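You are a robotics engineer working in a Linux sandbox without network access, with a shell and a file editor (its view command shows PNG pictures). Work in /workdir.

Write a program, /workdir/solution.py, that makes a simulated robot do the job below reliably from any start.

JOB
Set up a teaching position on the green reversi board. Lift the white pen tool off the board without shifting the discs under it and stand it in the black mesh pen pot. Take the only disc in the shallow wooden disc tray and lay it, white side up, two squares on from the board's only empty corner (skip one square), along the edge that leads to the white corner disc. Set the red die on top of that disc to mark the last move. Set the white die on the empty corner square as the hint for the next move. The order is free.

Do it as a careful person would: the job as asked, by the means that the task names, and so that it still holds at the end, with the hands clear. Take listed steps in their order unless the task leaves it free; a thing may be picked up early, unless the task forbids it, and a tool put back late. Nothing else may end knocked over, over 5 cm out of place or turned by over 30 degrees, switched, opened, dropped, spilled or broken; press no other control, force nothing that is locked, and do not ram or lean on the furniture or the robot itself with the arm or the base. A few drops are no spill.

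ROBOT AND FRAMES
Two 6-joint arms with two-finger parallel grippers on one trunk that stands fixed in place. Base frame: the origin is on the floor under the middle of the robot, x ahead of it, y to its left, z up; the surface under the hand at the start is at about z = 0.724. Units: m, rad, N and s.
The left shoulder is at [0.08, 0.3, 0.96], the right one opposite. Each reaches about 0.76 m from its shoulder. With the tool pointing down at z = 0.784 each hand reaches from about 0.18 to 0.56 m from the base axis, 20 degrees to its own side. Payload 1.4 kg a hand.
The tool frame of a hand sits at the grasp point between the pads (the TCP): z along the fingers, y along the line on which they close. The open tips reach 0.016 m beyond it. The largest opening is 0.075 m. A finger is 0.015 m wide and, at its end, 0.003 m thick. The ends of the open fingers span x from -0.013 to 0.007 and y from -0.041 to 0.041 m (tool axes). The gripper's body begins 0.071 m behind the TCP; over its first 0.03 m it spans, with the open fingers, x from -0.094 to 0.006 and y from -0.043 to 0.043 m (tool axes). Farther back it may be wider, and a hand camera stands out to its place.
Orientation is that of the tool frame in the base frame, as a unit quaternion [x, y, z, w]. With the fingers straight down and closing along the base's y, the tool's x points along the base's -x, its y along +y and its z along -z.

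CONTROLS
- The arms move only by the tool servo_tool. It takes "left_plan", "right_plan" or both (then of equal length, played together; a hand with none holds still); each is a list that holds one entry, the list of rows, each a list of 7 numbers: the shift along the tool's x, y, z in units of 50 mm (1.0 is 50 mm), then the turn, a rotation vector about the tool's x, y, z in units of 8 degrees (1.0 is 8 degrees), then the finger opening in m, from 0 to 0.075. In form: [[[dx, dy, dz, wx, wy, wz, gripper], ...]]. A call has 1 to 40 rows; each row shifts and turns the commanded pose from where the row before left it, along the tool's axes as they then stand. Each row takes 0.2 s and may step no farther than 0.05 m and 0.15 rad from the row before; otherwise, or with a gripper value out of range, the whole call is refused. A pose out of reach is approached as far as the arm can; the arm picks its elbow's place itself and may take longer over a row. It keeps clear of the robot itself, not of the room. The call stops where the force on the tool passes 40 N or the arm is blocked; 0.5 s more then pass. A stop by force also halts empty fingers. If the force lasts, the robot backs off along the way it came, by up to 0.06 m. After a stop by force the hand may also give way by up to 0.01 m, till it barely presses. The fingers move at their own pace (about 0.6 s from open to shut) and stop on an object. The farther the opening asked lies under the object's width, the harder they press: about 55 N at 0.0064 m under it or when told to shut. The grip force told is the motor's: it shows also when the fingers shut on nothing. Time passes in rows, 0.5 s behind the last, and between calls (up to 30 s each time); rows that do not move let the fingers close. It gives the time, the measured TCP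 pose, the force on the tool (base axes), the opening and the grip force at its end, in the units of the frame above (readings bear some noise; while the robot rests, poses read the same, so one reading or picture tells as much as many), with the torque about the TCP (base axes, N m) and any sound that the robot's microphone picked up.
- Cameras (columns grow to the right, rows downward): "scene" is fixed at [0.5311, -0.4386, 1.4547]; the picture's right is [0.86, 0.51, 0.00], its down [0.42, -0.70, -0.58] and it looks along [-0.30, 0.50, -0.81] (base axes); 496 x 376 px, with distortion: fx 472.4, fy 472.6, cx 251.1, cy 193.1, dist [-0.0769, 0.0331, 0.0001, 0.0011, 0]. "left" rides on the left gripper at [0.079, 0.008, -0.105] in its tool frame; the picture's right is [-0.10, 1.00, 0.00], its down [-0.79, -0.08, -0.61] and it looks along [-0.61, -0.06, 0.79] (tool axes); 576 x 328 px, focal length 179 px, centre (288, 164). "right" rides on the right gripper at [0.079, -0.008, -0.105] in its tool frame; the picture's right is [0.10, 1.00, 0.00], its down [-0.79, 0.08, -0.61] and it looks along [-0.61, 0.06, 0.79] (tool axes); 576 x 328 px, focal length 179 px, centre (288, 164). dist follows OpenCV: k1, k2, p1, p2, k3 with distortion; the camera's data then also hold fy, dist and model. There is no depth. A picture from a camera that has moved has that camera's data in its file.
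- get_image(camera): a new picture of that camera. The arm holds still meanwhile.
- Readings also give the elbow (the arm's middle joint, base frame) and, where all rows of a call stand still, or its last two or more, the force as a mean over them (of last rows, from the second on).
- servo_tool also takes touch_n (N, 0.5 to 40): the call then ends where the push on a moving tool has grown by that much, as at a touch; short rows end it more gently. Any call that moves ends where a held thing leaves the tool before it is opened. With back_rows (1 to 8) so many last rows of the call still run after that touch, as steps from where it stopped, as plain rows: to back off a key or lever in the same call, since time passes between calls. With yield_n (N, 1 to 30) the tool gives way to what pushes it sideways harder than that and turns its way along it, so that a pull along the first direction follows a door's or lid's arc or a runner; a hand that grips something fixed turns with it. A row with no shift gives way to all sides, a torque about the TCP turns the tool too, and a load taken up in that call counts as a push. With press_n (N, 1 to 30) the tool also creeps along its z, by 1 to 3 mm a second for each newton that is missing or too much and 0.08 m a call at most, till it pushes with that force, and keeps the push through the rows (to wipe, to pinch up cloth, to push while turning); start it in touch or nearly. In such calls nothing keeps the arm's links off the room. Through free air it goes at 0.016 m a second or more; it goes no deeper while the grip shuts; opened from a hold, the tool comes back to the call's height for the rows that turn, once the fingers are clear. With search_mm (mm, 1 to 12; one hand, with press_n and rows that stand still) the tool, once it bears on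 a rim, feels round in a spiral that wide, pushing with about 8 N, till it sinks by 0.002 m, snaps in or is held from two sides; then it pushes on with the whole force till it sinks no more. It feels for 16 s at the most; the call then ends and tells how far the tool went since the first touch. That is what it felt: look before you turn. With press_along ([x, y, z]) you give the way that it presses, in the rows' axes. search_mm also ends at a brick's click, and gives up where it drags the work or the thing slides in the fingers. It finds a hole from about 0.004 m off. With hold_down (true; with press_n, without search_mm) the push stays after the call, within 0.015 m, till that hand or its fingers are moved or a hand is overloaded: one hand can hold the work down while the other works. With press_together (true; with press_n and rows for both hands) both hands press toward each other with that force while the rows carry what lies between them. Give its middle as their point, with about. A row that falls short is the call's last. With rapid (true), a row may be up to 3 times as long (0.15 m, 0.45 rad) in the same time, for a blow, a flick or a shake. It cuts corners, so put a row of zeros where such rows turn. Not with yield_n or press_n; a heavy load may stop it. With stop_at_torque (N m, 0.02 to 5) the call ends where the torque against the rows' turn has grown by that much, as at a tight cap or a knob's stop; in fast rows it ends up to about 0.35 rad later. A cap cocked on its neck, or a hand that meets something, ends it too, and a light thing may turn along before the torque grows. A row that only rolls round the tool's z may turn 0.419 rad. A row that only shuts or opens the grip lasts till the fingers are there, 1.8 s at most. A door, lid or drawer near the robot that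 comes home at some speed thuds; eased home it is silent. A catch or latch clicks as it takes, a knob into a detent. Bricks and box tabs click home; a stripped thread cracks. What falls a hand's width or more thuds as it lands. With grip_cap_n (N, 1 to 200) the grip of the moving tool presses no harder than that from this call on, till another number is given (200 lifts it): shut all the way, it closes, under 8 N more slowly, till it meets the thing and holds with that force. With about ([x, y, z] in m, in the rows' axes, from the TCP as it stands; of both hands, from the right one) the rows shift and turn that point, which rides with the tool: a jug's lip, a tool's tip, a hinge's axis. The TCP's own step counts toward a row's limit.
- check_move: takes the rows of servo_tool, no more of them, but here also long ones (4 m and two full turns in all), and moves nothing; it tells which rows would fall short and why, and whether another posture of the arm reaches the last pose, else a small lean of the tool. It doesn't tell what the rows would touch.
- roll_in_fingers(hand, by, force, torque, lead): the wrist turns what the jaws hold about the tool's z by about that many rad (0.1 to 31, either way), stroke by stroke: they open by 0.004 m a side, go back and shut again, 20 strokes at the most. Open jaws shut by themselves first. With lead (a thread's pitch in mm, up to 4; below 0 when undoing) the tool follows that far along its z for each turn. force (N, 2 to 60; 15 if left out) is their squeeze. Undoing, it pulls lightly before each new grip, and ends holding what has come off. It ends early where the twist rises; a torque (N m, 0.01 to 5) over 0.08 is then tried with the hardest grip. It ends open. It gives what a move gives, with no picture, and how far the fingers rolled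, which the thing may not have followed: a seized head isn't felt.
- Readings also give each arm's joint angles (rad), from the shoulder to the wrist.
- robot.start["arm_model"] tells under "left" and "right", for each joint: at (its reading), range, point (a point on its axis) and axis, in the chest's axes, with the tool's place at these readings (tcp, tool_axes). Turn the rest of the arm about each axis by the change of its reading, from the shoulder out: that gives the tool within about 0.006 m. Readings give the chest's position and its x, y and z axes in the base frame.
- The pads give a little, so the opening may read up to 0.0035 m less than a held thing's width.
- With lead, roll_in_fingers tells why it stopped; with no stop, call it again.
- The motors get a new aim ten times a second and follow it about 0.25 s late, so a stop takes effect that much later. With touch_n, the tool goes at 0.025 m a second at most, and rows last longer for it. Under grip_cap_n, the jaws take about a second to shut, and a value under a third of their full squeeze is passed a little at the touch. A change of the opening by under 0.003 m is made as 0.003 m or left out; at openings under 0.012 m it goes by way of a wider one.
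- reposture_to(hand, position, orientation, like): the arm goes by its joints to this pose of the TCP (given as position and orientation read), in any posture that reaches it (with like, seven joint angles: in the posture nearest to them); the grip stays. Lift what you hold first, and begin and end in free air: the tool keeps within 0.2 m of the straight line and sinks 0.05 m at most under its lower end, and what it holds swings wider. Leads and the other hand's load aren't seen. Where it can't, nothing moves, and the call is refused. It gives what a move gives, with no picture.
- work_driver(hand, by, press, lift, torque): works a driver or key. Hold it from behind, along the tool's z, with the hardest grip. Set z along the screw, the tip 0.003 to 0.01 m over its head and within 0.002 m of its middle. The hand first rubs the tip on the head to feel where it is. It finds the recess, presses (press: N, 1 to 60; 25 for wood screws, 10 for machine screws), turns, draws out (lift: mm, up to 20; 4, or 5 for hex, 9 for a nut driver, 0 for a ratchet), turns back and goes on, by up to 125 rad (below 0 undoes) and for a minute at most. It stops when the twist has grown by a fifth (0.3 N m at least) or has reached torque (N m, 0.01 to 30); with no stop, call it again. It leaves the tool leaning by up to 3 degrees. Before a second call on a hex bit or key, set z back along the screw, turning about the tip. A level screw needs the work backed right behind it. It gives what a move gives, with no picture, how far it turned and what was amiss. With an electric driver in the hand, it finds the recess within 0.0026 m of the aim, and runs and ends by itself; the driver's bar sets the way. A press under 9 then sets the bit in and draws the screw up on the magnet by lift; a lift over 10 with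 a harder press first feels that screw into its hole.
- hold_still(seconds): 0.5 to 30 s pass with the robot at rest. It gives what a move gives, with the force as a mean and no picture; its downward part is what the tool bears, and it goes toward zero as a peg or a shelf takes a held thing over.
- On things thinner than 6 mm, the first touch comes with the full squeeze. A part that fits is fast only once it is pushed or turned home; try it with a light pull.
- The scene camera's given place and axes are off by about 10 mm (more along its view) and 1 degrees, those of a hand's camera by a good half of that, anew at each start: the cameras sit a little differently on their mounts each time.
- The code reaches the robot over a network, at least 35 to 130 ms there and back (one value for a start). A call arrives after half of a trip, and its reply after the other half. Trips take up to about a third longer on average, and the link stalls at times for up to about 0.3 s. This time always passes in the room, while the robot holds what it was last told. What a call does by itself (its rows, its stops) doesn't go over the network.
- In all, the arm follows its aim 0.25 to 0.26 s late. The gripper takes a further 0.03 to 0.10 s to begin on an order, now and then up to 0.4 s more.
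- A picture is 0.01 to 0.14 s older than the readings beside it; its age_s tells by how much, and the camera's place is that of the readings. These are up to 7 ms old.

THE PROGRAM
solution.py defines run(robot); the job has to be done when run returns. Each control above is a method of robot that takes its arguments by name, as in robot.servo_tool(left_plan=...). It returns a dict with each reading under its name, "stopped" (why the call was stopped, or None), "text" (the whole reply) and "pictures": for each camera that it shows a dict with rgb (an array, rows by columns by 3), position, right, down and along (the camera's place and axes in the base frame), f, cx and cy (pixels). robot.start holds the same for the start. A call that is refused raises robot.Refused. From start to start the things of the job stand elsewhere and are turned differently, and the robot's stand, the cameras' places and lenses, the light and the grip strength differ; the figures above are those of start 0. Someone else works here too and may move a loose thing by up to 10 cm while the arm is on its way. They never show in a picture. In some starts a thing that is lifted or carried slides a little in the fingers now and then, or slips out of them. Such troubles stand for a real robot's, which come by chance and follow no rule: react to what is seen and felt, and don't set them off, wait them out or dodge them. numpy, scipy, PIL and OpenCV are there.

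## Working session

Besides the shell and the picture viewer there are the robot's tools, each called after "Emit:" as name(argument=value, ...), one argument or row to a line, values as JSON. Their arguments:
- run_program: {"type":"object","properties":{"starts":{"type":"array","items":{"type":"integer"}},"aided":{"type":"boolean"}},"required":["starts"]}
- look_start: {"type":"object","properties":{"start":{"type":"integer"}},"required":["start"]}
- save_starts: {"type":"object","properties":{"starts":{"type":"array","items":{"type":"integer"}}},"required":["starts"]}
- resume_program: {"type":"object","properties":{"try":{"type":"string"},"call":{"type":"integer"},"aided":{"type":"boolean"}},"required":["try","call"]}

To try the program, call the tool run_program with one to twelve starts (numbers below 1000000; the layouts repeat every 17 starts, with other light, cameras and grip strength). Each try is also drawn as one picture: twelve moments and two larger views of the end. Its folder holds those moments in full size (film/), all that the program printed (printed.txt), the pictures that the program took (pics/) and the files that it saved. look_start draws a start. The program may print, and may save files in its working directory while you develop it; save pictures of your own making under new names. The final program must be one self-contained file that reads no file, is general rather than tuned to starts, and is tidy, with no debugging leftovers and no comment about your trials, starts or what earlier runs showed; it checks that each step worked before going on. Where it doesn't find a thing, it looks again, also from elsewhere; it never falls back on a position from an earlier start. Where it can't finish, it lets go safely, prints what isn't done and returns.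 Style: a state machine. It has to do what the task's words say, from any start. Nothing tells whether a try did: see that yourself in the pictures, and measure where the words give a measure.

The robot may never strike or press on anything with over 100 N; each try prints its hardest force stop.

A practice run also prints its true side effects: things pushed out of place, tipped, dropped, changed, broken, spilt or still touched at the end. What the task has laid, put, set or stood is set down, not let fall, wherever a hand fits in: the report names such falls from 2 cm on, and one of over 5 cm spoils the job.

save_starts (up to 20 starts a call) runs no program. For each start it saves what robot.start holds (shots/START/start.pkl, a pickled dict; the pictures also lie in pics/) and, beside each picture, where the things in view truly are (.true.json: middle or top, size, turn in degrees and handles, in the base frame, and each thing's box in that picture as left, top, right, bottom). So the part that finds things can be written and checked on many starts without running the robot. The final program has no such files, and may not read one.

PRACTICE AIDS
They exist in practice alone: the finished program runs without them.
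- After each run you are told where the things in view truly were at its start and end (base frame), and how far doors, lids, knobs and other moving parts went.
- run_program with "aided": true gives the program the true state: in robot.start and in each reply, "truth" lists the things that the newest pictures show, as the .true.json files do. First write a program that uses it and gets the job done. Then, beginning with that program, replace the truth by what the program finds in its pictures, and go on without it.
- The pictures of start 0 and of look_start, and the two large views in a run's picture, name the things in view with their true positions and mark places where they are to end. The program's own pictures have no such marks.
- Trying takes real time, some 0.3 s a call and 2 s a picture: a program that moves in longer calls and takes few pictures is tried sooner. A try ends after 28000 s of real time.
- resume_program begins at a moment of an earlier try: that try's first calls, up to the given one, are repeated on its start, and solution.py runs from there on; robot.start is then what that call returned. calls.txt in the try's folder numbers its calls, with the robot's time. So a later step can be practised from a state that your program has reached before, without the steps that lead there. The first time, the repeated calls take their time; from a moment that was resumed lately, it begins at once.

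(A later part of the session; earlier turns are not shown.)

```bash
cd /workdir && cat src/a_geometry.py src/f_things.py src/g1_room.py
```

```text
"""Set up a reversi teaching position with a two-armed robot.

The board's grid is the yardstick: every picture that shows it corrects a model of
where the hands and cameras truly are. A state machine surveys the table, does the
next open step, and surveys again until the position stands.
"""
import copy
import functools
import itertools

import cv2
import numpy as np
from scipy.optimize import minimize
from scipy.spatial.distance import cdist
from scipy.spatial.transform import Rotation

# Sizes of the things, in m.
TABLE_GUESS = 0.724
SQUARE = 0.042
BOARD_HEIGHT, BOARD_HALF, BOARD_RIM = 0.024, 0.190, 0.007
TRAY_HALF, TRAY_HEIGHT, TRAY_FLOOR, TRAY_WALL = np.array([0.08, 0.0475]), 0.018, 0.0055, 0.005
DISC_RADIUS, DISC_HEIGHT = 0.017, 0.0063
DIE = 0.016
PEN_HALF, PEN_WIDTH, PEN_HEIGHT, PEN_SCREW = 0.0675, 0.012, 0.011, 0.008
POT_RADIUS, POT_FOOT_RADIUS, POT_HEIGHT, POT_FLOOR = 0.039, 0.035, 0.097, 0.004
PENCIL_LENGTH = 0.175
BOTTLE_RADIUS, BOTTLE_HEIGHT = 0.019, 0.096

WORK_RADIUS = 0.68  # from the base axis
HOVER = 0.04  # height above a grasp at which the hand travels and looks
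SPARE = 0.016  # opening beyond a thing's width
# Turn, pitch and roll of the tool in rad, and its height over the board in m.
CALIBRATION_VIEWS = [(0.0, 0.25, 0.0, 0.2), (0.8, 0.1, 0.2, 0.17), (-0.9, 0.45, -0.2, 0.17), (0.3, 0.55, 0.0, 0.1)]
# Arm, bearing from its shoulder in rad and distance in m of the spots that are looked at.
SURVEY_VIEWS = [("left", 0.05, 0.36), ("left", -0.35, 0.44), ("left", -0.7, 0.33), ("right", 0.95, 0.44),
                ("right", 0.4, 0.36), ("right", 0.0, 0.42), ("left", 0.4, 0.44), ("left", -1.0, 0.46)]
BOARD_VIEWS = [None, ("left", -0.6, 0.42), ("right", 0.4, 0.42), ("left", -1.0, 0.46)]  # None: the fixed camera
TRIES, TROUBLES = 7, 20  # for one thing, and in all

UP = np.array([0.0, 0.0, 1.0])
FINGERS_DOWN = np.diag([-1.0, 1.0, -1.0])


class Trouble(Exception):
    """A step went wrong in a way that another try may mend."""


# ---------------------------------------------------------------- geometry

def rotation(vector):
    return cv2.Rodrigues(np.asarray(vector, float))[0]


def rotvec(matrix):
    return Rotation.from_matrix(matrix[:3, :3]).as_rotvec()


def frame(axes, origin):
    pose = np.eye(4)
    pose[:3, :3], pose[:3, 3] = axes, origin
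    return pose


def inverse(pose):
    return frame(pose[:3, :3].T, -pose[:3, :3].T @ pose[:3, 3])


def twist(six):
    return frame(rotation(six[3:]), six[:3])


def untwist(pose):
    return np.r_[pose[:3, 3], rotvec(pose)]


def transform(pose, points):
    return np.asarray(points) @ pose[:3, :3].T + pose[:3, 3]


def shifted(pose, shift):
    return frame(pose[:3, :3], pose[:3, 3] + shift)


def heading(angle):
    return np.array([np.cos(angle), np.sin(angle), 0.0])


def tool_axes(yaw, pitch, roll=0.0):
    """Fingers down, camera behind; a positive pitch leans the tips toward the yaw."""
    return rotation(yaw * UP) @ FINGERS_DOWN @ rotation([roll, 0, 0]) @ rotation([0, -pitch, 0])


def upright(position, yaw=0.0):
    return frame(rotation(yaw * UP), position)


def yaw_of(pose):
    return np.arctan2(pose[1, 0], pose[0, 0])


def unit(vector):
    return vector / np.linalg.norm(vector)


def apart(first, second):
    """The level distance of two poses."""
    return np.linalg.norm(first[:2, 3] - second[:2, 3])


def lattice(*axes):
    return np.stack(np.meshgrid(*axes, indexing="ij"), -1).reshape(-1, len(axes))


def box(half, height):
    return lattice([-half[0], half[0]], [-half[1], half[1]], [0, height])


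def circle(radius, height, count=24):
    angle = np.linspace(0, 2 * np.pi, count, endpoint=False)
    return np.c_[radius * np.cos(angle), radius * np.sin(angle), np.full(count, height)]


def best(options):
    """The best of these (rating, value) pairs, or None."""
    rated = [option for option in options if option[0] is not None]
    return max(rated, key=lambda option: option[0]) if rated else None


def jacobian(function, size, step=1e-5):
    base = function(np.zeros(size))
    return base, np.array([(function(d) - base) / step for d in np.eye(size) * step]).T


# ---------------------------------------------------------------- things

class Shape:
    """How a thing looks: its face shows its colour, its other parts may. Its frame lies on its underside.

    It is searched at these yaws, is easily mistaken for itself turned by the twins, and counts as
    found from that contrast with its surround on.
    """

    def __init__(self, colour, face, parts, contrast, yaws=(0,), twins=(0,)):
        self.colour, self.face, self.parts, self.contrast = colour, face, parts, contrast
        self.yaws, self.twins, self.points = np.radians(yaws), np.radians(twins), np.vstack(parts)
        self.length, self.width, self.height = np.ptp(self.points, axis=0)


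class Thing(Shape):
    """A thing to be moved.

    The fingertips keep that gap from its support, it has to end within that tolerance of its
    target, and a part that stands out may widen the grip by that bulge.
    """

    def __init__(self, *looks, gap, tolerance=0.0, bulge=0.0):
        super().__init__(*looks)
        self.gap, self.tolerance, self.bulge = gap, tolerance, bulge

    def held_by(self, arm):
        return arm.grip == 0 and -0.008 < arm.opening - self.width < 0.007 + self.bulge


def lid(solid):
    return solid[solid[:, 2] == solid[:, 2].max()]


def walls(half, thickness, height):
    """The four walls of a flat box."""
    return [box(half * (1 - axis) + thickness / 2 * axis, height) + side * np.r_[(half - thickness / 2) * axis, 0]
            for axis in np.eye(2) for side in (-1, 1)]


DISC = np.vstack([circle(DISC_RADIUS, 0), circle(DISC_RADIUS, DISC_HEIGHT)])
CUBE = np.vstack([lattice(*np.outer(DIE / 2 - 0.0017 * (1 - axis), [-1, 1])) for axis in np.eye(3)]) + DIE / 2 * UP
PEN_BODY = lattice([-PEN_HALF, 0.029], [-PEN_WIDTH / 2, PEN_WIDTH / 2], [0, PEN_HEIGHT])
PEN_POINT = np.vstack([lattice([0.029, 0.046], [-PEN_WIDTH / 2, PEN_WIDTH / 2], [0, PEN_HEIGHT]),
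                       lattice([PEN_HALF], [-0.002, 0.002], [0.0035, 0.0075])])
POT = np.vstack([circle(POT_FOOT_RADIUS, 0), circle(POT_RADIUS, POT_HEIGHT)])
TRAY = box(TRAY_HALF, TRAY_HEIGHT)
BOTTLE = np.vstack([circle(BOTTLE_RADIUS, z) for z in (0, BOTTLE_HEIGHT - 0.009)] + [circle(0.01, BOTTLE_HEIGHT)])
DIE_TOP = lid(box([0.007, 0.007], DIE))
THINGS = {
    "disc": Thing("white", lid(DISC), [DISC], 0.65, gap=0.0003, tolerance=0.005),
    "red die": Thing("red", CUBE, [CUBE], 0.4, (0, 30, 60), (0, 35), gap=0.0025, tolerance=0.008),
    "white die": Thing("white", DIE_TOP, [CUBE], 0.58, (0, 30, 60), (0, 35), gap=0.0025, tolerance=0.008),
    "pen": Thing("white", lid(PEN_BODY), [PEN_BODY, PEN_POINT], 0.7, range(0, 180, 6), (0, 180), gap=0.0035,
                 bulge=PEN_SCREW),
}
SHAPES = {
    "tray": Shape("amber", TRAY, [TRAY], 0.45, range(0, 180, 10)),
    "pot": Shape("black", circle(POT_FOOT_RADIUS, POT_FLOOR), [POT], 0.6),
    "bottle": Shape("white", circle(0.014, BOTTLE_HEIGHT - 0.003), [BOTTLE], 0.65),
    **{name: THINGS[name] for name in ("red die", "pen", "disc", "white die")},
}


def pencil_line(foot, top):
    """Points along a pencil that leans from one bearing on the pot's floor over another on its rim."""
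    foot = POT_FLOOR * UP + (POT_FOOT_RADIUS - 0.004) * heading(foot)
    rim = POT_HEIGHT * UP + (POT_RADIUS - 0.006) * heading(top)
    return foot + np.linspace(0, PENCIL_LENGTH, 24)[:, None] * unit(rim - foot)


# ---------------------------------------------------------------- planning

class Room:
    """Height maps of what the hands have to keep clear of and of what may overhang; snags are poses that failed."""

    CELL, CORNER, SHAPE = 0.003, np.array([0.1, -0.6]), (440, 250)
    LEVELS = np.r_[np.arange(0, 0.05, 0.004), np.arange(0.05, 0.21, 0.01)]

    def __init__(self, table, solids, clutter, overhangs, snags):
        height = np.zeros(self.SHAPE, np.float32)
        for solid in sorted(solids, key=lambda solid: solid[:, 2].max()):
            fill(height, (solid[:, :2] - self.CORNER) / self.CELL, solid[:, 2].max() - table)
        self.table, self.height, self.snags = table, np.maximum(height, clutter), snags
        self.overhangs = cv2.dilate(overhangs, np.ones((5, 5)))

    def gaps(self):
        return np.stack([cv2.distanceTransform(np.uint8(self.height <= level + 0.001), cv2.DIST_L2, 5)
                         for level in self.LEVELS[:-1]], -1).clip(0, 100) * self.CELL

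    def cells(self, points):
        cells = np.clip(np.round((points[:, :2] - self.CORNER) / self.CELL), 0, np.array(self.SHAPE[::-1]) - 1)
        return tuple(cells.astype(int).T[::-1])

    def hides(self, view, pixels, height):
        """Whether something stands between the camera and what these pixels see at that height."""
        levels = self.LEVELS[self.table + self.LEVELS > height + 0.002]
        return np.any([self.height[self.cells(view.ground(pixels, self.table + level))] > level
                       for level in levels[self.table + levels < view.pose[2, 3]]], 0)

    def clearance(self, points, floor=0.0):
        """The points' distances from all that rises above the floor's height."""
        tops = self.table + self.LEVELS[1:]
        use = tops > floor + 0.0045
        return np.hypot(self.gaps[self.cells(points)][:, use], np.maximum(points[:, 2:] - tops[use], 0)).min(1)

    def freedom(self, pose, opening, floor):
        """A hand's clearance in multiples of what it should have; the fingertips need least."""
        local = hand_points(opening)
        points = transform(pose, local)
        above = np.where(local[:, 2] < -0.04, points[:, 2] - floor, 1)
        return (np.minimum(self.clearance(points, floor), above) / (0.0056 - 0.1 * local[:, 2])).min()

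    def overhung(self, points):
        """The share of these points that lies where something may overhang."""
        return np.mean(points[:, 2] < self.table + self.overhangs[self.cells(points)])

    def risk(self, pose, opening):
        share = self.overhung(transform(pose, hand_points(opening)))
        offsets = (np.r_[apart(snag, pose) / 0.02, rotvec(inverse(snag) @ pose) / 0.6] for snag in self.snags)
        return 6 * np.sqrt(share) + 2 * sum(np.exp(-offset @ offset) for offset in offsets)


def tips_at(point, axes, opening):
    """The tool's pose with its fingertips round a point and their lowest corner level with it."""
    fingers = np.vstack([finger(side, opening)[:2] for side in (-1, 1)]).reshape(-1, 3)
    position = point - axes @ PINCH
    position[2] = point[2] - (fingers @ axes[2]).min()
    return frame(axes, position)


def rate(arm, room, pose, opening, floor, cost=0.0):
    """How good a pose is to work in; None if it can't be had."""
    freedom = room.freedom(pose, opening, floor)
    ease = arm.ease(pose) if freedom > 0.4 else -1
    if ease > 0.02:
        ease = min(ease, arm.ease(shifted(pose, HOVER * UP)))
    if ease < 0.02:
        return None
    turn = np.angle(np.exp(1j * (yaw_of(pose @ twist([0, 0, 0, 0, 0, np.pi])) - arm.bearing(pose[:3, 3]))))
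    return -1 / min(freedom, 2.5) - 0.08 / min(ease, 0.4) - 0.05 * turn ** 2 - room.risk(pose, opening) - cost


def pinched(tool, pose, thing):
    """A thing's pose in the tool frame once the pads have centred it and laid themselves flat on it."""
    local = inverse(tool) @ pose
    middle, axis = thing.height / 2 * UP, local[:3, 2]
    if thing is THINGS["pen"]:
        middle[0], axis = transform(inverse(local), PINCH)[0], local[:3, 0]
    axes = rotation(np.cross(axis, unit(axis * [1, 0, 1]))) @ local[:3, :3]
    return frame(axes, transform(local, middle) * [1, 0, 1] - axes @ middle)


def release_options(arm, room, target, thing, in_hand):
    ahead = -inverse(in_hand)[:3, 0]
    for turn in np.radians(np.arange(-100, 101, 20)):
        yaw = arm.bearing(target) + turn - np.arctan2(ahead[1], ahead[0])
        pose = upright(target, yaw) @ inverse(in_hand)
        yield rate(arm, room, pose, thing.width + 0.012, target[2]), pose


def plan_release(arm, world, name, in_hand):
    choice = best(release_options(arm, world.room(name), world.target(name), THINGS[name], in_hand))
    if choice is None:
        raise Trouble(f"the {name}'s place is out of reach")
    return choice[1]


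def grasp_options(arms, world, name, pitches, turns, rolls=(0,), lifts=(0,)):
    """For each arm and pitch, the best grasp from which the thing can also be set down level."""
    thing, room, pose = THINGS[name], world.room(name), world.where[name]
    opening = thing.width + SPARE
    for arm, pitch in itertools.product(arms, np.radians(pitches)):
        takes = []
        for turn, roll, lift in itertools.product(np.radians(turns), np.radians(rolls), lifts):
            axes = tool_axes(yaw_of(pose) + turn, pitch, roll)
            grasp = tips_at(pose[:3, 3] + (thing.gap + lift) * UP, axes, opening)
            cost = 2 * abs(roll) + 100 * lift + 0.6 * (name != "disc") * abs(np.sin(2 * turn))
            takes.append((rate(arm, room, grasp, opening, pose[2, 3] + lift, cost), grasp))
        take = best(takes)
        leave = take and best(release_options(arm, room, world.target(name), thing, pinched(take[1], pose, thing)))
        if leave:
            yield take[0] + leave[0] - 2 * (pitch - 0.3) ** 2, (arm, take[1])


def pen_grasp_options(arm, world):
    """Grasps just ahead of the pen's middle, with the hand's back toward its point."""
    room, pose, opening = world.room("pen"), world.where["pen"], PEN_WIDTH + SPARE
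    for pitch, skew in itertools.product(np.radians([5, 12, 20, 28, -3]), np.radians([0, -15, 15])):
        axes = tool_axes(yaw_of(pose) + np.pi + skew, pitch)
        grasp = tips_at(transform(pose, [0.012, 0, THINGS["pen"].gap]), axes, opening)
        yield rate(arm, room, grasp, opening, pose[2, 3], abs(pitch - 0.08) + 8 * abs(skew)), (arm, grasp)


def plan_grasp(arms, world, name):
    """The arm and the tool's pose that take a thing best, or None. Odd grasps are tried where plain ones are poor."""
    pitches, rolls = (6, 14, 20, 26, 32, 38), range(-24, 25, 8)
    if name == "pen":
        choice = best(pen_grasp_options(arms["right"], world))
    elif name == "disc":
        choice = best(grasp_options(arms.values(), world, name, pitches, range(0, 360, 20)))
    else:
        choice = best(grasp_options(arms.values(), world, name, pitches, range(0, 360, 90), rolls))
        if choice is None or choice[0] < -3.2:
            choice = best(grasp_options(arms.values(), world, name, (0, *pitches, 46), range(0, 360, 15), rolls,
                                        (0, DISC_HEIGHT)))
    return choice and choice[1]


def plan_slide(arms, world, name):
    """The arm, the pose of its shut fingers on top of a thing, and the shift that draws it into the open; or None."""
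    room, pose = world.room(name), world.where[name]
    top = pose[:3, 3] + THINGS[name].height * UP
    shifts = circle(0.028, 0)
    shift = shifts[np.argmax(sum(room.clearance(pose[:3, 3] + share * shifts, pose[2, 3]) for share in (0.5, 1)))]
    options = []
    for arm, turn, pitch in itertools.product(arms.values(), np.radians(range(-80, 81, 20)), (0.05, 0.25, 0.45)):
        touch = tips_at(top, tool_axes(arm.bearing(top) + turn, pitch), 0)
        ratings = [rate(arm, room, each, 0, top[2], pitch / 2) for each in (touch, shifted(touch, shift))]
        options.append((None if None in ratings else sum(ratings), (arm, touch, shift)))
    choice = best(options)
    return choice and choice[1]


def pen_upright(position, lean, spin):
    """The pen with its point down; lean is a rotation vector, position is its middle."""
    axes = rotation(lean) @ rotation(spin * UP) @ rotation([0, np.pi / 2, 0])
    return frame(axes, position - axes @ (PEN_HEIGHT / 2 * UP))


def plan_hand_over(giver, taker, world, in_hand):
    """The giver's pose with the pen's tail up, well in from the table's edge, and the taker's in the pen's frame."""
    room, edge, grasps, options = world.room("pen"), world.board.solid()[:, 0].min(), [], []
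    for quarter in range(4):
        axes = rotation([quarter * np.pi / 2, 0, 0]) @ rotation([0, np.pi / 2 - 0.4, 0])
        grasps.append(frame(axes, [0.02 - PEN_HALF, 0, PEN_HEIGHT / 2] - axes @ PINCH))
    for x, y, height, yaw, pitch in itertools.product((0.34, 0.38, 0.42, 0.46), (-0.03, 0.05), (0.13, 0.16),
                                                      (0.8, 1.2, 1.57), (1.3, 1.55)):
        offer = frame(tool_axes(yaw, pitch), [x, y, world.board.table + height])
        clear = room.clearance(transform(offer, np.vstack([hand_points(0.05), transform(in_hand, PEN_POINT)]))).min()
        ease = giver.ease(offer) if clear > 0.02 else -1
        if ease < 0.05:
            continue
        for grasp in grasps:
            take = offer @ in_hand @ grasp
            gap = cdist(transform(offer, hand_points(0.05)), transform(take, hand_points(0.05))).min()
            both = min(ease, taker.ease(take), taker.ease(shifted(take, 0.06 * UP))) if gap > 0.02 else -1
            if both > 0.05:
                rating = 2 * min(both, 0.4) + 10 * min(gap, 0.04) + 4 * min(x - edge, 0.1) - take[2, 2] - 2 * height
                options.append((rating, (offer, grasp)))
    if not options:
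        raise Trouble("the hands can't meet")
    return best(options)[1]


def plan_stand(arm, world, in_hand, stands):
    """The pen's best pose among these (rating, foot, direction of its tail)."""
    room, options = world.room("pen"), []
    for (rating, foot, up), spin in itertools.product(stands, np.radians(np.arange(0, 360, 30))):
        pen = pen_upright(foot + PEN_HALF * up, np.arccos(up[2]) * unit(np.cross(UP, up)), spin)
        tool = pen @ inverse(in_hand)
        freedom = room.freedom(tool, PEN_WIDTH + 0.03, world.board.table)
        ease = min(arm.ease(tool), arm.ease(shifted(tool, 0.13 * up))) if freedom > 0.4 else -1
        if ease > 0.05:
            options.append((rating - 1 / min(freedom, 2.5) + 2 * min(ease, 0.3), pen))
    if not options:
        raise Trouble("the pen can't be set down")
    return best(options)[1]


def stands_in_pot(world):
    """Stands on the pot's floor that are clear of the pencil and lean the way the pen will rest."""
    steps, stands = np.linspace(0, 1, 12)[:, None], []
    for foot, mouth in itertools.product(circle(0.019, POT_FLOOR, 16), circle(0.02, POT_HEIGHT, 16)):
        way = (mouth - foot) * [1, 1, 0]
        if not 0.012 < np.linalg.norm(way) < 0.032:
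            continue
        rest = next(spot for spot in mouth + np.arange(0, 0.04, 0.001)[:, None] * unit(way)
                    if np.linalg.norm(spot[:2]) > POT_RADIUS - PEN_WIDTH / 2)
        swept = np.vstack([foot + steps * (top - foot) for top in (mouth, rest)])
        clearance = cdist(swept, world.pencil).min(initial=0.025)
        stands.append((100 * clearance, world.where["pot"][:3, 3] + foot, unit(mouth - foot)))
    return sorted(stands, key=lambda stand: -stand[0])[:8]


def stands_on_table(world, table):
    """Stands from which the pen sinks on to a free stretch amid these points of the table; the flatter, the better."""
    room, stands = world.room("pen"), []
    for middle, way in itertools.product(table[::7], circle(1, 0, 8)):
        stretch = middle + np.linspace(-PEN_HALF, PEN_HALF, 12)[:, None] * way
        if cdist(stretch, table).min(1).max() < 0.01:
            stands.append((100 * room.clearance(stretch).min(), stretch[0], way))
    return [(rating - rise, foot, unit(way + rise * UP))
            for rating, foot, way in sorted(stands, key=lambda stand: -stand[0])[:16] for rise in (0.6, 1.2)]
```

```bash
cd /workdir && cat src/g2_see.py src/e_rig.py; cat faults.py dev.py; cat an88.py
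```

```text
# ---------------------------------------------------------------- seeing

class Sighting:
    """The pixels round a shape in one picture: where they show its colour and where they lack it."""

    def __init__(self, view, shape, pose, evidence, room):
        self.view, self.shape = view, shape
        middle = shape.face.mean(0) * [1, 1, 0]
        half = abs(shape.points - middle).max(0)[:2] + 0.014 + 0.1 * shape.width
        corners = view.project(transform(pose, middle + box(half, shape.height)))
        rows, columns = np.nonzero(fill(np.zeros(view.size[::-1], np.uint8), corners, 1))
        self.stride = int(np.sqrt(len(rows) / 2500)) + 1
        self.pixels = np.c_[columns, rows][(rows % self.stride == 0) & (columns % self.stride == 0)]
        free = ~room.hides(view, self.pixels, pose[2, 3] + shape.face[:, 2].max()) if len(self.pixels) else 0
        self.shows, self.lacks = (image[self.pixels[:, 1], self.pixels[:, 0]] * free for image in evidence)
        outline = cv2.convexHull(np.float32(view.project(transform(pose, shape.face))))
        self.area = cv2.contourArea(outline) / self.stride ** 2 + 8
        self.margin = 1.5 + min(0.4 * shape.width, 0.012) * view.scale(pose[:3, 3])

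    def outside(self, pose, solids):
        return np.min([beyond(self.view.project(transform(pose, solid)), self.pixels) for solid in solids], 0)

    def score(self, pose):
        face, parts = (np.clip(0.5 - self.outside(pose, solids) / (self.stride + 0.5), 0, 1)
                       for solids in ([self.shape.face], self.shape.parts))
        return (parts @ self.shows - face @ self.lacks) / self.area

    def verdict(self, pose):
        """The share of the face that is in sight, and by how much it has more of the colour than its surround."""
        gap, seen = self.outside(pose, self.shape.parts), self.shows + self.lacks
        face, ring = self.outside(pose, [self.shape.face]) < -0.5, (gap > 1.5) & (gap < self.margin)
        filled, spilt = (self.shows[zone].sum() / (seen[zone].sum() + 1) for zone in (face, ring))
        return seen[face].sum() / self.area, filled - spilt


def fit_shape(shape, sightings, guess, turns):
    """The pose in the plane of the guess that fits the pictures best, starting from each of these turns."""
    scale = np.array([0.005, 0.005, min(0.4, 0.012 / shape.length)])[:2 + (len(shape.yaws) > 1)]
    middle = upright(shape.face.mean(0))

    def moved(change, turn):
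        x, y, yaw = np.r_[change * scale, 0][:3]
        return guess @ middle @ upright([x, y, 0], yaw + turn) @ inverse(middle)

    def cost(change, turn):
        return 0.002 * change @ change - sum(sighting.score(moved(change, turn)) for sighting in sightings)

    def descend(turn):
        change = np.zeros(len(scale))
        for size in (1.0, -0.6):
            simplex = change + size * np.vstack([0 * scale, np.eye(len(scale))])
            change = minimize(cost, change, (turn,), "Nelder-Mead",
                              options={"initial_simplex": simplex, "xatol": 0.04, "fatol": 1, "maxfev": 150}).x
        return -cost(change, turn), moved(change, turn)

    return best(map(descend, turns))[1]


def stands_out(views, colour, points):
    """How much more of a colour these points show than their surround, in all pictures but the most telling."""
    shows, seen = [], 0
    for view in views:
        shade, pixels = view.colours[colour], view.project(points)
        visible = sample(np.float32(~view.hidden), pixels)
        shows.append(visible * sample(shade - blur(shade, 0.014 * view.scale(points.reshape(-1, 3)[0])), pixels))
        seen = seen + visible
    return (np.sum(shows, 0) - np.max(shows, 0)) / np.maximum(seen - 1, 1.5)


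def doubt(points):
    """Things of the job lie within reach, so what looks like one far away is likely something else."""
    return 2.5 * np.maximum(np.linalg.norm(points[..., :2], axis=-1) - WORK_RADIUS, 0)


class World:
    """What lies where on the table."""

    STEP = 0.002
    PLANE = lattice(np.arange(0.15, 0.75, STEP), np.arange(-0.55, 0.6, STEP), [0]).reshape(300, -1, 3)

    def __init__(self, board, snags=()):
        self.board, self.snags, self.where, self.placed = board, snags, {}, set()
        self.clutter = self.overhangs = np.zeros(Room.SHAPE)
        self.corner, self.square = board.targets()
        self.pencil = self.pen_end = np.zeros((0, 3))  # points, from the pot's foot
        self.pen_brought_to = None  # the pot's pose at that time

    def target(self, name):
        if name == "red die":
            return self.where["disc"][:3, 3] + DISC_HEIGHT * UP
        return transform(self.board.pose, Board.CELLS[self.square if name == "disc" else self.corner])

    def in_place(self, name):
        if name == "pen":
            return len(self.pen_end) > 0
        if name not in self.where or name == "red die" and not self.in_place("disc"):
            return False
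        tolerance = THINGS[name].tolerance + 0.002 * (name in self.placed)
        return np.linalg.norm(self.where[name][:3, 3] - self.target(name)) < tolerance

    def missing(self):
        return {"tray", "pot", *THINGS} - self.where.keys() - ({"pen"} if len(self.pen_end) else set())

    def solids(self, name):
        return [transform(self.where[name], part) for part in SHAPES[name].parts]

    def room(self, without):
        board = self.board
        slab = [box([BOARD_HALF] * 2, 0)] + walls(np.full(2, BOARD_HALF), BOARD_HALF - 4.03 * SQUARE, BOARD_RIM)
        solids = [transform(board.pose, solid) for solid in slab] + board.discs()
        for name in self.where.keys() - {without}:
            parts = walls(TRAY_HALF, TRAY_WALL, TRAY_HEIGHT) if name == "tray" else SHAPES[name].parts
            solids += [transform(self.where[name], part) for part in parts]
        if "pot" in self.where and without != "pot":
            solids += [self.where["pot"][:3, 3] + point + box([0.005] * 2, 0.005)
                       for point in np.vstack([self.pencil, self.pen_end])]
        return Room(board.table, solids, self.clutter, self.overhangs, self.snags)

    def on_board(self, points):
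        return abs(transform(inverse(self.board.pose), points)[..., :2]).max(-1) < BOARD_HALF

    def grounded(self, name, pose):
        """The pose, set down on what lies under it."""
        point, height = pose[:3, 3], self.board.table
        if self.on_board(point):
            discs = self.board.discs() + (self.solids("disc") if name != "disc" and "disc" in self.where else [])
            nearest = min(np.linalg.norm((disc.mean(0) - point)[:2]) for disc in discs)
            height = self.board.top + DISC_HEIGHT * (name == "pen" or nearest < DISC_RADIUS)
        elif name in THINGS and "tray" in self.where:
            height += TRAY_FLOOR * (abs(transform(inverse(self.where["tray"]), point)[:2]) < TRAY_HALF).all()
        return shifted(pose, (height - point[2]) * UP)

    def evidence(self, name, view):
        """Where a picture shows a thing's colour, unless another thing accounts for that, and where it doesn't."""
        colour = SHAPES[name].colour
        others = [other for other in self.where if other != name and SHAPES[other].colour == colour]
        alike = view.silhouette([solid for other in others for solid in self.solids(other)], 1)
        if name in self.where:
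            alike &= ~view.silhouette(self.solids(name), 2)
        if colour == "white":
            alike |= view.silhouette(self.board.discs(white_only=name == "pen"), 1)
        elif colour == "black":
            alike |= view.silhouette([self.board.solid()], 1)
        shade = view.colours[colour]
        return shade * ~(view.hidden | alike), (1 - shade) * ~view.hidden

    def candidates(self, name, views):
        """The poses at which a thing's face stands out most from its surround."""
        shape = SHAPES[name]
        level = self.board.table + 0.002 + shape.face[:, 2].mean() + BOARD_HEIGHT * self.on_board(self.PLANE)
        plane = self.PLANE + level[..., None] * UP
        shows, lacks = sum(sample(np.dstack(self.evidence(name, view)), view.project(plane))
                           for view in views).transpose(2, 0, 1)
        shade, margin = (shows + 0.1) / (shows + lacks + 0.4), min(0.5 * shape.width, 0.014)
        span = int((shape.length * 0.7 + 2 * margin) / self.STEP)
        window, matches = lattice(*[np.arange(-span, span + 1) * self.STEP] * 2, [0]), []
        for yaw in shape.yaws:
            local = (window @ rotation(yaw * UP))[:, :2]
            face = beyond(shape.face[:, :2], local) < 0
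            gap = np.min([beyond(part[:, :2], local) for part in shape.parts], 0)
            ring = (gap > 0.003) & (gap < 0.003 + margin)
            kernel = np.float32(face / face.sum() - ring / ring.sum()).reshape(2 * span + 1, -1)
            matches.append(cv2.filter2D(shade, -1, kernel))
        match, yaws = (np.max(matches, 0) - doubt(plane)).ravel(), shape.yaws[np.argmax(matches, 0)].ravel()
        points = plane.reshape(-1, 3)
        for _ in range(3):
            peak = match.argmax()
            yield upright(points[peak], yaws[peak])
            match[np.linalg.norm(points - points[peak], axis=1) < shape.length] = -1

    def fit(self, name, views, guess, turns=(0,), sights=0.4):
        """How convincing the best pose near a guess is if it should be in sight that often, and that pose."""
        shape, room = SHAPES[name], self.room(name)
        sightings = [Sighting(view, shape, guess, self.evidence(name, view), room) for view in views]
        sightings = [sighting for sighting in sightings if (sighting.shows + sighting.lacks).sum() > 10]
        if not sightings:
            return 0, guess
        pose = fit_shape(shape, sightings, guess, turns)
        shares, contrasts = np.array([sighting.verdict(pose) for sighting in sightings]).T
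        return shares @ contrasts / max(shares.sum(), sights) - doubt(pose[:3, 3]), pose

    def locate(self, name, views):
        """Finds a thing near its last place, or else anywhere; it is forgotten if the pictures don't show it."""
        shape, quality, pose = SHAPES[name], 0, self.where.pop(name, None)
        if pose is not None:
            quality, pose = self.fit(name, views, self.grounded(name, pose), shape.twins, 0.6)
        if quality < shape.contrast:
            quality, pose = best(self.fit(name, views, self.grounded(name, guess), shape.twins, 1.4)
                                 for guess in self.candidates(name, views))
        if quality >= shape.contrast:
            self.where[name] = self.fit(name, views, self.grounded(name, pose), shape.twins)[1]

    def look_closer(self, name, view):
        """A thing's pose by a picture from close by, or None if it isn't where it was."""
        quality, pose = self.fit(name, [view], self.where[name], SHAPES[name].twins)
        if quality < 0.6 * SHAPES[name].contrast:
            return None
        self.where[name] = self.grounded(name, pose)
        return self.where[name]

    def look_into_pot(self, views):
        """Finds the pot, the pencil in it and, if the pen was brought there, its white end above the rim."""
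        self.pen_end = self.pen_end[:0]
        self.locate("pot", views)
        if "pot" not in self.where:
            return
        pot, bearings = self.where["pot"][:3, 3], np.radians(np.arange(0, 360, 6))
        rods = np.array([pencil_line(foot, top) for foot in bearings[::2] for top in bearings])
        quality, rod = best(zip(stands_out(views, "green", pot + rods).mean(1), rods))
        if quality > 0.15:
            self.pencil = rod
        if self.pen_brought_to is None or apart(self.where["pot"], self.pen_brought_to) > 0.11:
            return
        spots = lattice(*[np.arange(-0.054, 0.055, 0.003)] * 2, np.arange(POT_HEIGHT + 0.015, 0.137, 0.003))
        spots = spots[np.linalg.norm(spots[:, :2], axis=1) < 0.054]
        quality, spot = best(zip(stands_out(views, "white", pot + spots), spots))
        if quality > 0.35:
            self.pen_end = spot + circle(0.012, 0.01, 8)

    def carve(self, views):
        """Finds what else stands on the table: columns through which the pictures show no wood."""
        rise, (rows, columns) = 0.012, Room.SHAPE
        levels = np.arange(0, 0.15, rise)
        cells = lattice(range(0, columns, 2), range(0, rows, 2), [0]) * Room.CELL + [*Room.CORNER, self.board.table]
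        known = [self.board.solid()] + [solid for name in self.where for solid in self.solids(name)]
        bare = covered = 0
        for view in views:
            pixels = view.project(cells.reshape(columns // 2, rows // 2, 1, 3) + levels[:, None] * UP)
            telling = ~(view.hidden | view.silhouette(known, 3))
            bare = bare + sample(view.colours["wood"] * telling, pixels)
            covered = covered + sample((1 - view.colours["wood"]) * telling, pixels)
        behind_table = np.cumsum((bare[..., 0] > 1.5) & (covered[..., 0] < 0.3), 0) > 8
        solid = (covered > 2 * bare + 1.2) & behind_table[..., None]
        tops = [(solid * np.cumprod(solid | (levels < gap), 2) * (levels + rise)).max(2).T for gap in (0, 0.05)]
        self.clutter, self.overhangs = (np.kron(top * (top > 0.02), np.ones((2, 2))) for top in tops)

    def recognise(self, views, held):
        self.clutter = np.zeros(Room.SHAPE)
        self.look_into_pot(views)
        for name in SHAPES:
            if name not in (held, "pot") and not (name == "pen" and self.in_place(name)):
                self.locate(name, views)
        self.placed = {name for name in THINGS if self.in_place(name)}
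        self.carve(views)


class Rig:
    """The robot: its two arms and its cameras."""

    def __init__(self, robot):
        self.robot = robot
        self.arms = {name: Arm(name, robot.start) for name in ("left", "right")}
        self.forget()

    def forget(self):
        """Drops all that was learnt from pictures."""
        self.board = self.scene_pose = self.bare_table = None
        self.whites = {}
        for arm in self.arms.values():
            arm.forget()

    def play(self, arm, rows, **options):
        for first in range(0, len(rows), 40):
            plan = [[[float(value) for value in row] for row in rows[first:first + 40]]]
            try:
                reply = self.robot.servo_tool(**{arm.name + "_plan": plan}, **options)
            except self.robot.Refused as refusal:
                arm.command = arm.reading.copy()
                raise Trouble(f"a move was refused ({refusal})") from None
            for each in self.arms.values():
                each.read(reply)
            if reply["stopped"] or "out of reach" in reply["text"]:
                arm.command = arm.reading.copy()
                if reply["stopped"] or not np.allclose(np.array(rows)[:, :6], 0):
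                    raise Trouble(reply["stopped"] or f"the {arm.name} arm fell short")

    def follow(self, arm, path):
        if path is None:
            raise Trouble(f"the {arm.name} arm can't reach")
        commands = list(arm.commands(path))
        self.play(arm, arm.rows(commands + 2 * commands[-1:]))
        if np.linalg.norm(arm.reading[:3, 3] - path[-1][0][:3, 3]) > 0.008:
            self.play(arm, arm.rows(3 * commands[-1:]))
        arm.pressing = arm.force[2] > 4 and arm.reading[2, 3] - path[-1][0][2, 3] > 0.001

    def move(self, arm, *goals, step=0.03):
        self.follow(arm, arm.path(goals, step))

    def settle(self, arm, goal, tolerance=0.002, tries=2):
        for _ in range(tries):
            if arm.pressing or np.linalg.norm(arm.pose[:3, 3] - goal[:3, 3]) < tolerance:
                break
            self.move(arm, goal, step=0.01)

    def set_grip(self, arm, opening):
        """Moves the fingers and waits until they are there or rest on something."""
        arm.grip = opening
        for _ in range(4):
            before = arm.opening
            self.play(arm, arm.rows([arm.command] * 2), grip_cap_n=25)
            if min(abs(arm.opening - opening), abs(arm.opening - before)) < 0.0015:
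                break

    def look(self, camera):
        """A new picture; the board's grid in it corrects the camera's pose."""
        view = View(self.robot.get_image(camera=camera)["pictures"][camera])
        if camera == "scene" and self.scene_pose is not None:
            view.pose, view.fitted = self.scene_pose, True
        elif camera != "scene":
            arm = self.arms[camera]
            arm.reading = view.given @ inverse(arm.mount)
            view.pose = arm.camera(view.given)
            fit = self.board and self.board.match(view, arm.camera_cover(view.given))
            view.fitted = bool(fit) and arm.learn_camera(view.given, *fit)
            view.pose = arm.camera(view.given)
        view.hidden = view.silhouette([solid for arm in self.arms.values() for solid in arm.solids()], 2)
        if camera in self.whites:
            view.sort_colours(self.whites[camera], self.bare_table)
        return view

    def scene_views(self):
        """A picture of the fixed camera, if that is tied to the board."""
        return [] if self.scene_pose is None else [self.look("scene")]


# ================= fault injection (development only) =================
import collections
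COUNT=collections.Counter()
if 'noscene' in FAULT:
    _gi=Proxy.get_image
    def gi(s,**k):
        r=_gi(s,**k)
        if k['camera']=='scene':
            p=r['pictures']['scene']; p['rgb']=np.full_like(np.asarray(p['rgb']),90)
        return r
    Proxy.get_image=gi
def failing(n,times,key=lambda s:s.name,when=lambda s:True):
    f=getattr(Job,n)
    def g(self,*a):
        if when(self) and COUNT[n,key(self)]<times:
            COUNT[n,key(self)]+=1; raise Trouble('injected in %s'%n)
        return f(self,*a)
    setattr(Job,n,g)
if 'putback' in FAULT:
    _lw0=Job.lower
    def lw0(self,goal,heights,*a):
        if DEV.state=='place' and heights[0]==0.003 and self.name!='white die' and COUNT['sd',self.name]<3:
            COUNT['sd',self.name]+=1; raise Trouble('injected before set_down')
        return _lw0(self,goal,heights,*a)
    Job.lower=lw0
    _sg=Rig.set_grip
    def sg(self,arm,opening):
        if DEV.state=='hand_over' and opening==0 and COUNT['ho']<3:
            COUNT['ho']+=1; raise Trouble('injected before taking')
        return _sg(self,arm,opening)
    Rig.set_grip=sg
if 'insert' in FAULT:
    _lw=Job.lower
    def lw(self,goal,heights,*a):
        if DEV.state=='insert' and heights[0]==0.065 and COUNT['in']<3:
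            COUNT['in']+=1; raise Trouble('injected in the mouth')
        return _lw(self,goal,heights,*a)
    Job.lower=lw
if 'potshift' in FAULT:
    _in=Job.insert
    def ins(self):
        if COUNT['ps']<1:
            COUNT['ps']+=1; self.world.where['pot']=shifted(self.world.where['pot'],[-0.03,0.03,0])
        return _in(self)
    Job.insert=ins
if 'stash' in FAULT:
    STASH={}; RNG=np.random.default_rng()
    _tg=World.target
    World.target=lambda s,n: STASH[n] if n in STASH else _tg(s,n)
    _ap=Job.approach
    def ap(self):
        n,w=self.name,self.world
        if n in('red die','white die') and COUNT['st',n]<1:
            COUNT['st',n]+=1; room=w.room(n); p0=w.where[n][:3,3]
            eave=Room(w.board.table,[],w.overhangs,w.overhangs,[])
            for k in range(3000):
                p=p0+RNG.uniform(0.02,0.15)*heading(RNG.uniform(0,6.3))
                c=room.clearance(p[None],p[2])[0]; e=eave.clearance(p[None],p[2])[0]
                if c<0.013 or e<0.006 or p[0]<w.board.solid()[:,0].min()+0.01 or abs(w.grounded(n,upright(p))[2,3]-w.board.table)>0.001: continue
                far=p[0]>w.where['bottle'][0,3]-0.04 if 'bottle' in w.where else True
                if (far and min(c,e)<0.04 if k<1500 else min(c,e)<0.02):
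                    STASH[n]=p
                    if best(grasp_options([self.left],w,n,(14,26,38),range(0,360,90))): print('stash',n,p*1e3,'gaps %.0f %.0f'%(c*1e3,e*1e3)); break
                    del STASH[n]
        return _ap(self)
    Job.approach=ap
    _lg=Job.let_go
    def lg(self,*a):
        STASH.pop(self.name,None); return _lg(self,*a)
    Job.let_go=lg
if 'boardshift' in FAULT:
    _sv=Job.survey
    def sv(self):
        if self.name=='disc' and COUNT['bs']<1:
            COUNT['bs']+=1; self.rig.board.pose=self.rig.board.pose@upright([0.007,-0.006,0],0.02); print('board shifted (empty hands)')
        return _sv(self)
    Job.survey=sv
    _pl=Job.place
    def pl(self):
        if self.name=='white die' and COUNT['bs2']<1:
            COUNT['bs2']+=1; self.rig.board.pose=self.rig.board.pose@upright([-0.02,0.035,0],-0.05); print('board shifted (carrying)')
        return _pl(self)
    Job.place=pl
if 'droppen' in FAULT:
    RNG=np.random.default_rng(); _play=Rig.play
    def play(self,arm,rows,**o):
        if DEV.state=='hand_over' and arm.name=='right' and len(rows)>12 and arm.grip==0 and COUNT['dp']<1:
            COUNT['dp']+=1; k=int(RNG.integers(2,12)); print('pen dropped in row',k)
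            rows=[list(r) for r in rows[:k+2]]
            for r in rows[k:]: r[6]=0.04
            try: _play(self,arm,rows+[[0]*6+[0.04]]*2,grip_cap_n=200)
            finally: arm.command=arm.reading.copy()
            raise Trouble('injected drop')
        return _play(self,arm,rows,**o)
    Rig.play=play

# ================= development wrapper =================
import pickle, time, sys, traceback
np.set_printoptions(precision=1, suppress=True, linewidth=220)
class Dev:
    def __init__(s): s.truth={}; s.views=[]; s.job=None; s.state=''; s.calls=0; s.dice=None; s.Bt=None; s.t=0; s.events=[]; s.first={}; s.last={}
    def note(s, reply):
        T=reply.get('truth')
        if not T: return
        s.raw=T; s.fresh=set()
        for t in T:
            if t['name']=='board square a eight': s.Bt=frame(np.eye(3),np.array(t['top'])+[3.5*SQUARE,-3.5*SQUARE,0])
        if s.Bt is None: return
        for t in T:
            if t['name']=='reversi disc':
                c=np.array(t['centre'])-s.Bt[:3,3]; d=np.linalg.norm(Board.CELLS+[0,0,0.003]-c,axis=1); k=int(d.argmin())
                if d[k]<0.02 and k not in [6, 7, 15, 22, 23, 31, 39, 48, 51, 52, 55, 59, 60, 62]: s.first.setdefault(k,c); s.last[k]=c
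        dice=[t for t in T if t['name']=='dice']
        def put(n,t): s.truth[n]=t; s.fresh.add(n)
        if s.dice is None and len(dice)==2: s.dice=True; put('red die',dice[0]); put('white die',dice[1])
        elif len(dice)==2: put('red die',dice[0]); put('white die',dice[1])
        elif len(dice)==1 and s.dice:
            d=[np.linalg.norm(np.subtract(s.truth[n]['centre'],dice[0]['centre'])) for n in ('red die','white die')]
            n=('red die','white die')[int(np.argmin(d))]
            if min(d)>0.003 and s.job.name in ('red die','white die'): n=s.job.name
            put(n,dice[0])
        for t in T:
            n={'pen tool':'pen','pen pot':'pot','disc tray':'tray','hand gel cap':'gel','pencil':'pencil'}.get(t['name'])
            if n and 'centre' in t: put(n,t)
            if t['name']=='reversi disc':
                c=np.array(t['centre'])-s.Bt[:3,3]
                d=np.linalg.norm(Board.CELLS+[0,0,0.003]-c,axis=1); k=int(d.argmin())
                if k in [6, 7, 15, 22, 23, 31, 39, 48, 51, 52, 55, 59, 60, 62] or d[k]>0.012 or abs(c[2]-0.003)>0.002: put('disc',t)
    def W(s):
        return s.job.rig.board.pose@inverse(s.Bt)
    def poses(s):
        out={}
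        if s.Bt is None or not s.job.rig.board: return out
        for n,t in s.truth.items():
            z=t['foot_top_z'][0] if n!='gel' else 0.724
            out[n]=s.W()@upright([*t['centre'][:2],z],np.radians(t['yaw']) if n!='gel' else 0)
        return out
    def centres(s):
        return {n:transform(s.W(),t['centre']) for n,t in s.truth.items()} if s.Bt is not None and s.job.rig.board else {}
DEV=Dev()
class Proxy:
    def __init__(s,r): s.r=r; s.start=r.start; s.Refused=r.Refused
    def servo_tool(s,**k):
        r=s.r.servo_tool(**k); DEV.calls+=1; DEV.t=r['time']; DEV.reply=r
        extra=[l for l in r['text'].split('\n') if not l.startswith(('left_','right_','chest','time','left joints','right joints'))]
        if extra: print('   [%d] text'%DEV.calls,extra)
        return r
    def get_image(s,**k):
        r=s.r.get_image(**k); DEV.calls+=1; DEV.note(r); DEV.pic=r['pictures'][k['camera']]; return r
_look=Rig.look
def look(self,camera):
    v=_look(self,camera); j=DEV.job
    DEV.views.append(dict(call=DEV.calls,camera=camera,pic=DEV.pic,pose=v.pose,fitted=v.fitted,hidden=np.packbits(v.hidden),state=DEV.state,name=j.name,
        arm=j.arm and j.arm.name,in_hand=j.in_hand,tools={h:(a.pose,a.opening) for h,a in self.arms.items()},truth=DEV.poses(),centres=DEV.centres(),raw=dict(DEV.truth),all=getattr(DEV,'raw',None),Bt=DEV.Bt,fresh=set(getattr(DEV,'fresh',()))))
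    msg='   [%d] look %s fit %s'%(DEV.calls,camera,v.fitted)
    c=DEV.centres()
    if j.name in c and j.arm and DEV.state not in('survey',):
        msg+=' true in tool %s tilt %s'%(transform(inverse(j.arm.pose),c[j.name])*1e3,DEV.truth[j.name]['tilt'])
        if j.in_hand is not None: msg+=' held %s'%(transform(j.in_hand,[0,0,THINGS[j.name].points[:,2].max()/2])*1e3)
    print(msg); return v
Rig.look=look
_follow=Rig.follow
def follow(self,arm,path):
    _follow(self,arm,path)
    print('   [%d] t%.0f %s %d rows to'%(DEV.calls,DEV.t,arm.name,len(path)-1),arm.pose[:3,3]*1e3,'err',(arm.reading[:3,3]-path[-1][0][:3,3])*1e3,'F',arm.force,'open %.1f'%(arm.opening*1e3))
Rig.follow=follow
def _err(n):
    w=DEV.job.world; T=DEV.poses()
    if n not in w.where: return n+' ?'
    if n not in T: return n+' %s'%(w.where[n][:3,3]*1e3)
    return n+' e%s'%((w.where[n]-T[n])[:3,3]*1e3)
_rec=World.recognise
def rec(self,views,held):
    _rec(self,views,held)
    print('   [%d] recognise'%DEV.calls,len(views),' '.join(_err(n) for n in SHAPES),'end %.2f'%DEV.end,'off',[float(round(1e3*np.linalg.norm(self.where[n][:3,3]-self.target(n)),1)) for n in list(THINGS)[:3] if n in self.where and 'disc' in self.where])
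World.recognise=rec
_so=stands_out
def stands_out(views,colour,points):
    r=_so(views,colour,points)
    if colour=='white': DEV.end=r.max()
    return r
DEV.end=0
_fit=World.fit
def fit(self,name,views,guess,*a,**k):
    q,p=_fit(self,name,views,guess,*a,**k)
    if len(views)<3: print('   [%d] fit'%DEV.calls,name,'q %.2f'%q,'moved',untwist(inverse(guess)@p)[[0,1,5]]*[1e3,1e3,57.3])
    return q,p
World.fit=fit
def wrap(n):
    f=getattr(Job,n)
    def g(self,*a):
        DEV.state=n; print('==',n,self.name,'cpu %.0f'%time.process_time(),'call',DEV.calls); return f(self,*a)
    setattr(Job,n,g)
for n in STATES: wrap(n)
def run(robot):
    real=sys.stdout; sys.stdout=open('trace.txt','w')
    DEV.job=job=Job(Proxy(robot)); DEV.note(robot.start)
    try: job.run()
    except Exception: traceback.print_exc(file=sys.stdout)
    b=job.rig.board; sys.stdout.close(); sys.stdout=real
    print(''.join([l for l in open('trace.txt') if not l.startswith(('   [','=='))])[-900:])
    print('discs',len(DEV.first),'largest shift %.1f mm'%(1e3*max([0]+[np.linalg.norm(DEV.first[k]-DEV.last[k]) for k in DEV.first])))
    print('shifts',{k:[round(float(x)*1e3) for x in (DEV.last[k]-DEV.first[k])] for k in DEV.first if np.linalg.norm(DEV.first[k]-DEV.last[k])>0.003})
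    pickle.dump(dict(views=DEV.views,board=b and b.__dict__,arms={h:a.__dict__ for h,a in job.rig.arms.items()}),open('log.pkl','wb'))
from logs import *
from multiprocessing import Pool
cv2.setNumThreads(1)
def truth(V,cells):
    P=np.full((len(cells),2),np.nan)
    for v in V:
        if not v.all or v.Bt is None: continue
        for t in v.all:
            if t['name']=='reversi disc':
                c=(np.array(t['centre'])-v.Bt[:3,3])[:2]; d=np.linalg.norm(cells[:,:2]-c,axis=1)
                if d.min()<0.025: P[d.argmin()]=c
    return P
def job(d):
    V,b,A=load_any(d); cal=[v for v in V if v.state=='calibrate' and v.fitted and v.camera!='scene']
    if '2022' in d: return ''
    idx=np.flatnonzero(b.empty<0); cells=b.CELLS[idx]
    t=time.time(); home=b.spots(cal)[:,:2]; t=time.time()-t
    T0=truth([v for v in V if v.name!='pen'],cells); T1=truth(V,cells)
    e0=np.linalg.norm(home-T0,axis=1)*1e3
    last=[v for v in V if v.state=='survey' and v.fitted and v.camera!='scene' and v.call>V[-1].call-14]
    now=b.spots(last)[:,:2]; m=np.linalg.norm(now-home,axis=1)*1e3
    two=[[v for v in cal if v.camera==c][0] for c in('left','right')]
    m2=np.linalg.norm(b.spots(two)[:,:2]-home,axis=1)*1e3; m1=np.linalg.norm(b.spots(two[1:])[:,:2]-home,axis=1)*1e3
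    return d[5:]+' n%d %.1fs home err mean %.1f max %.1f | two: max %.1f (%d) right only %.1f (%d) | %d survey views: '%(len(idx),t,np.nanmean(e0),np.nanmax(e0),m2.max(),idx[m2.argmax()],m1.max(),idx[m1.argmax()],len(last))+' '.join('%d:%.0f(%.0f)'%(k,a,1e3*np.linalg.norm(u-w)) for k,a,u,w in zip(idx,m,T1,T0) if a>4 or np.linalg.norm(u-w)>0.004)
with Pool(2) as p:
    for r in p.imap(job,sorted(glob.glob('runs/032_*'))): print(r,flush=True)
```

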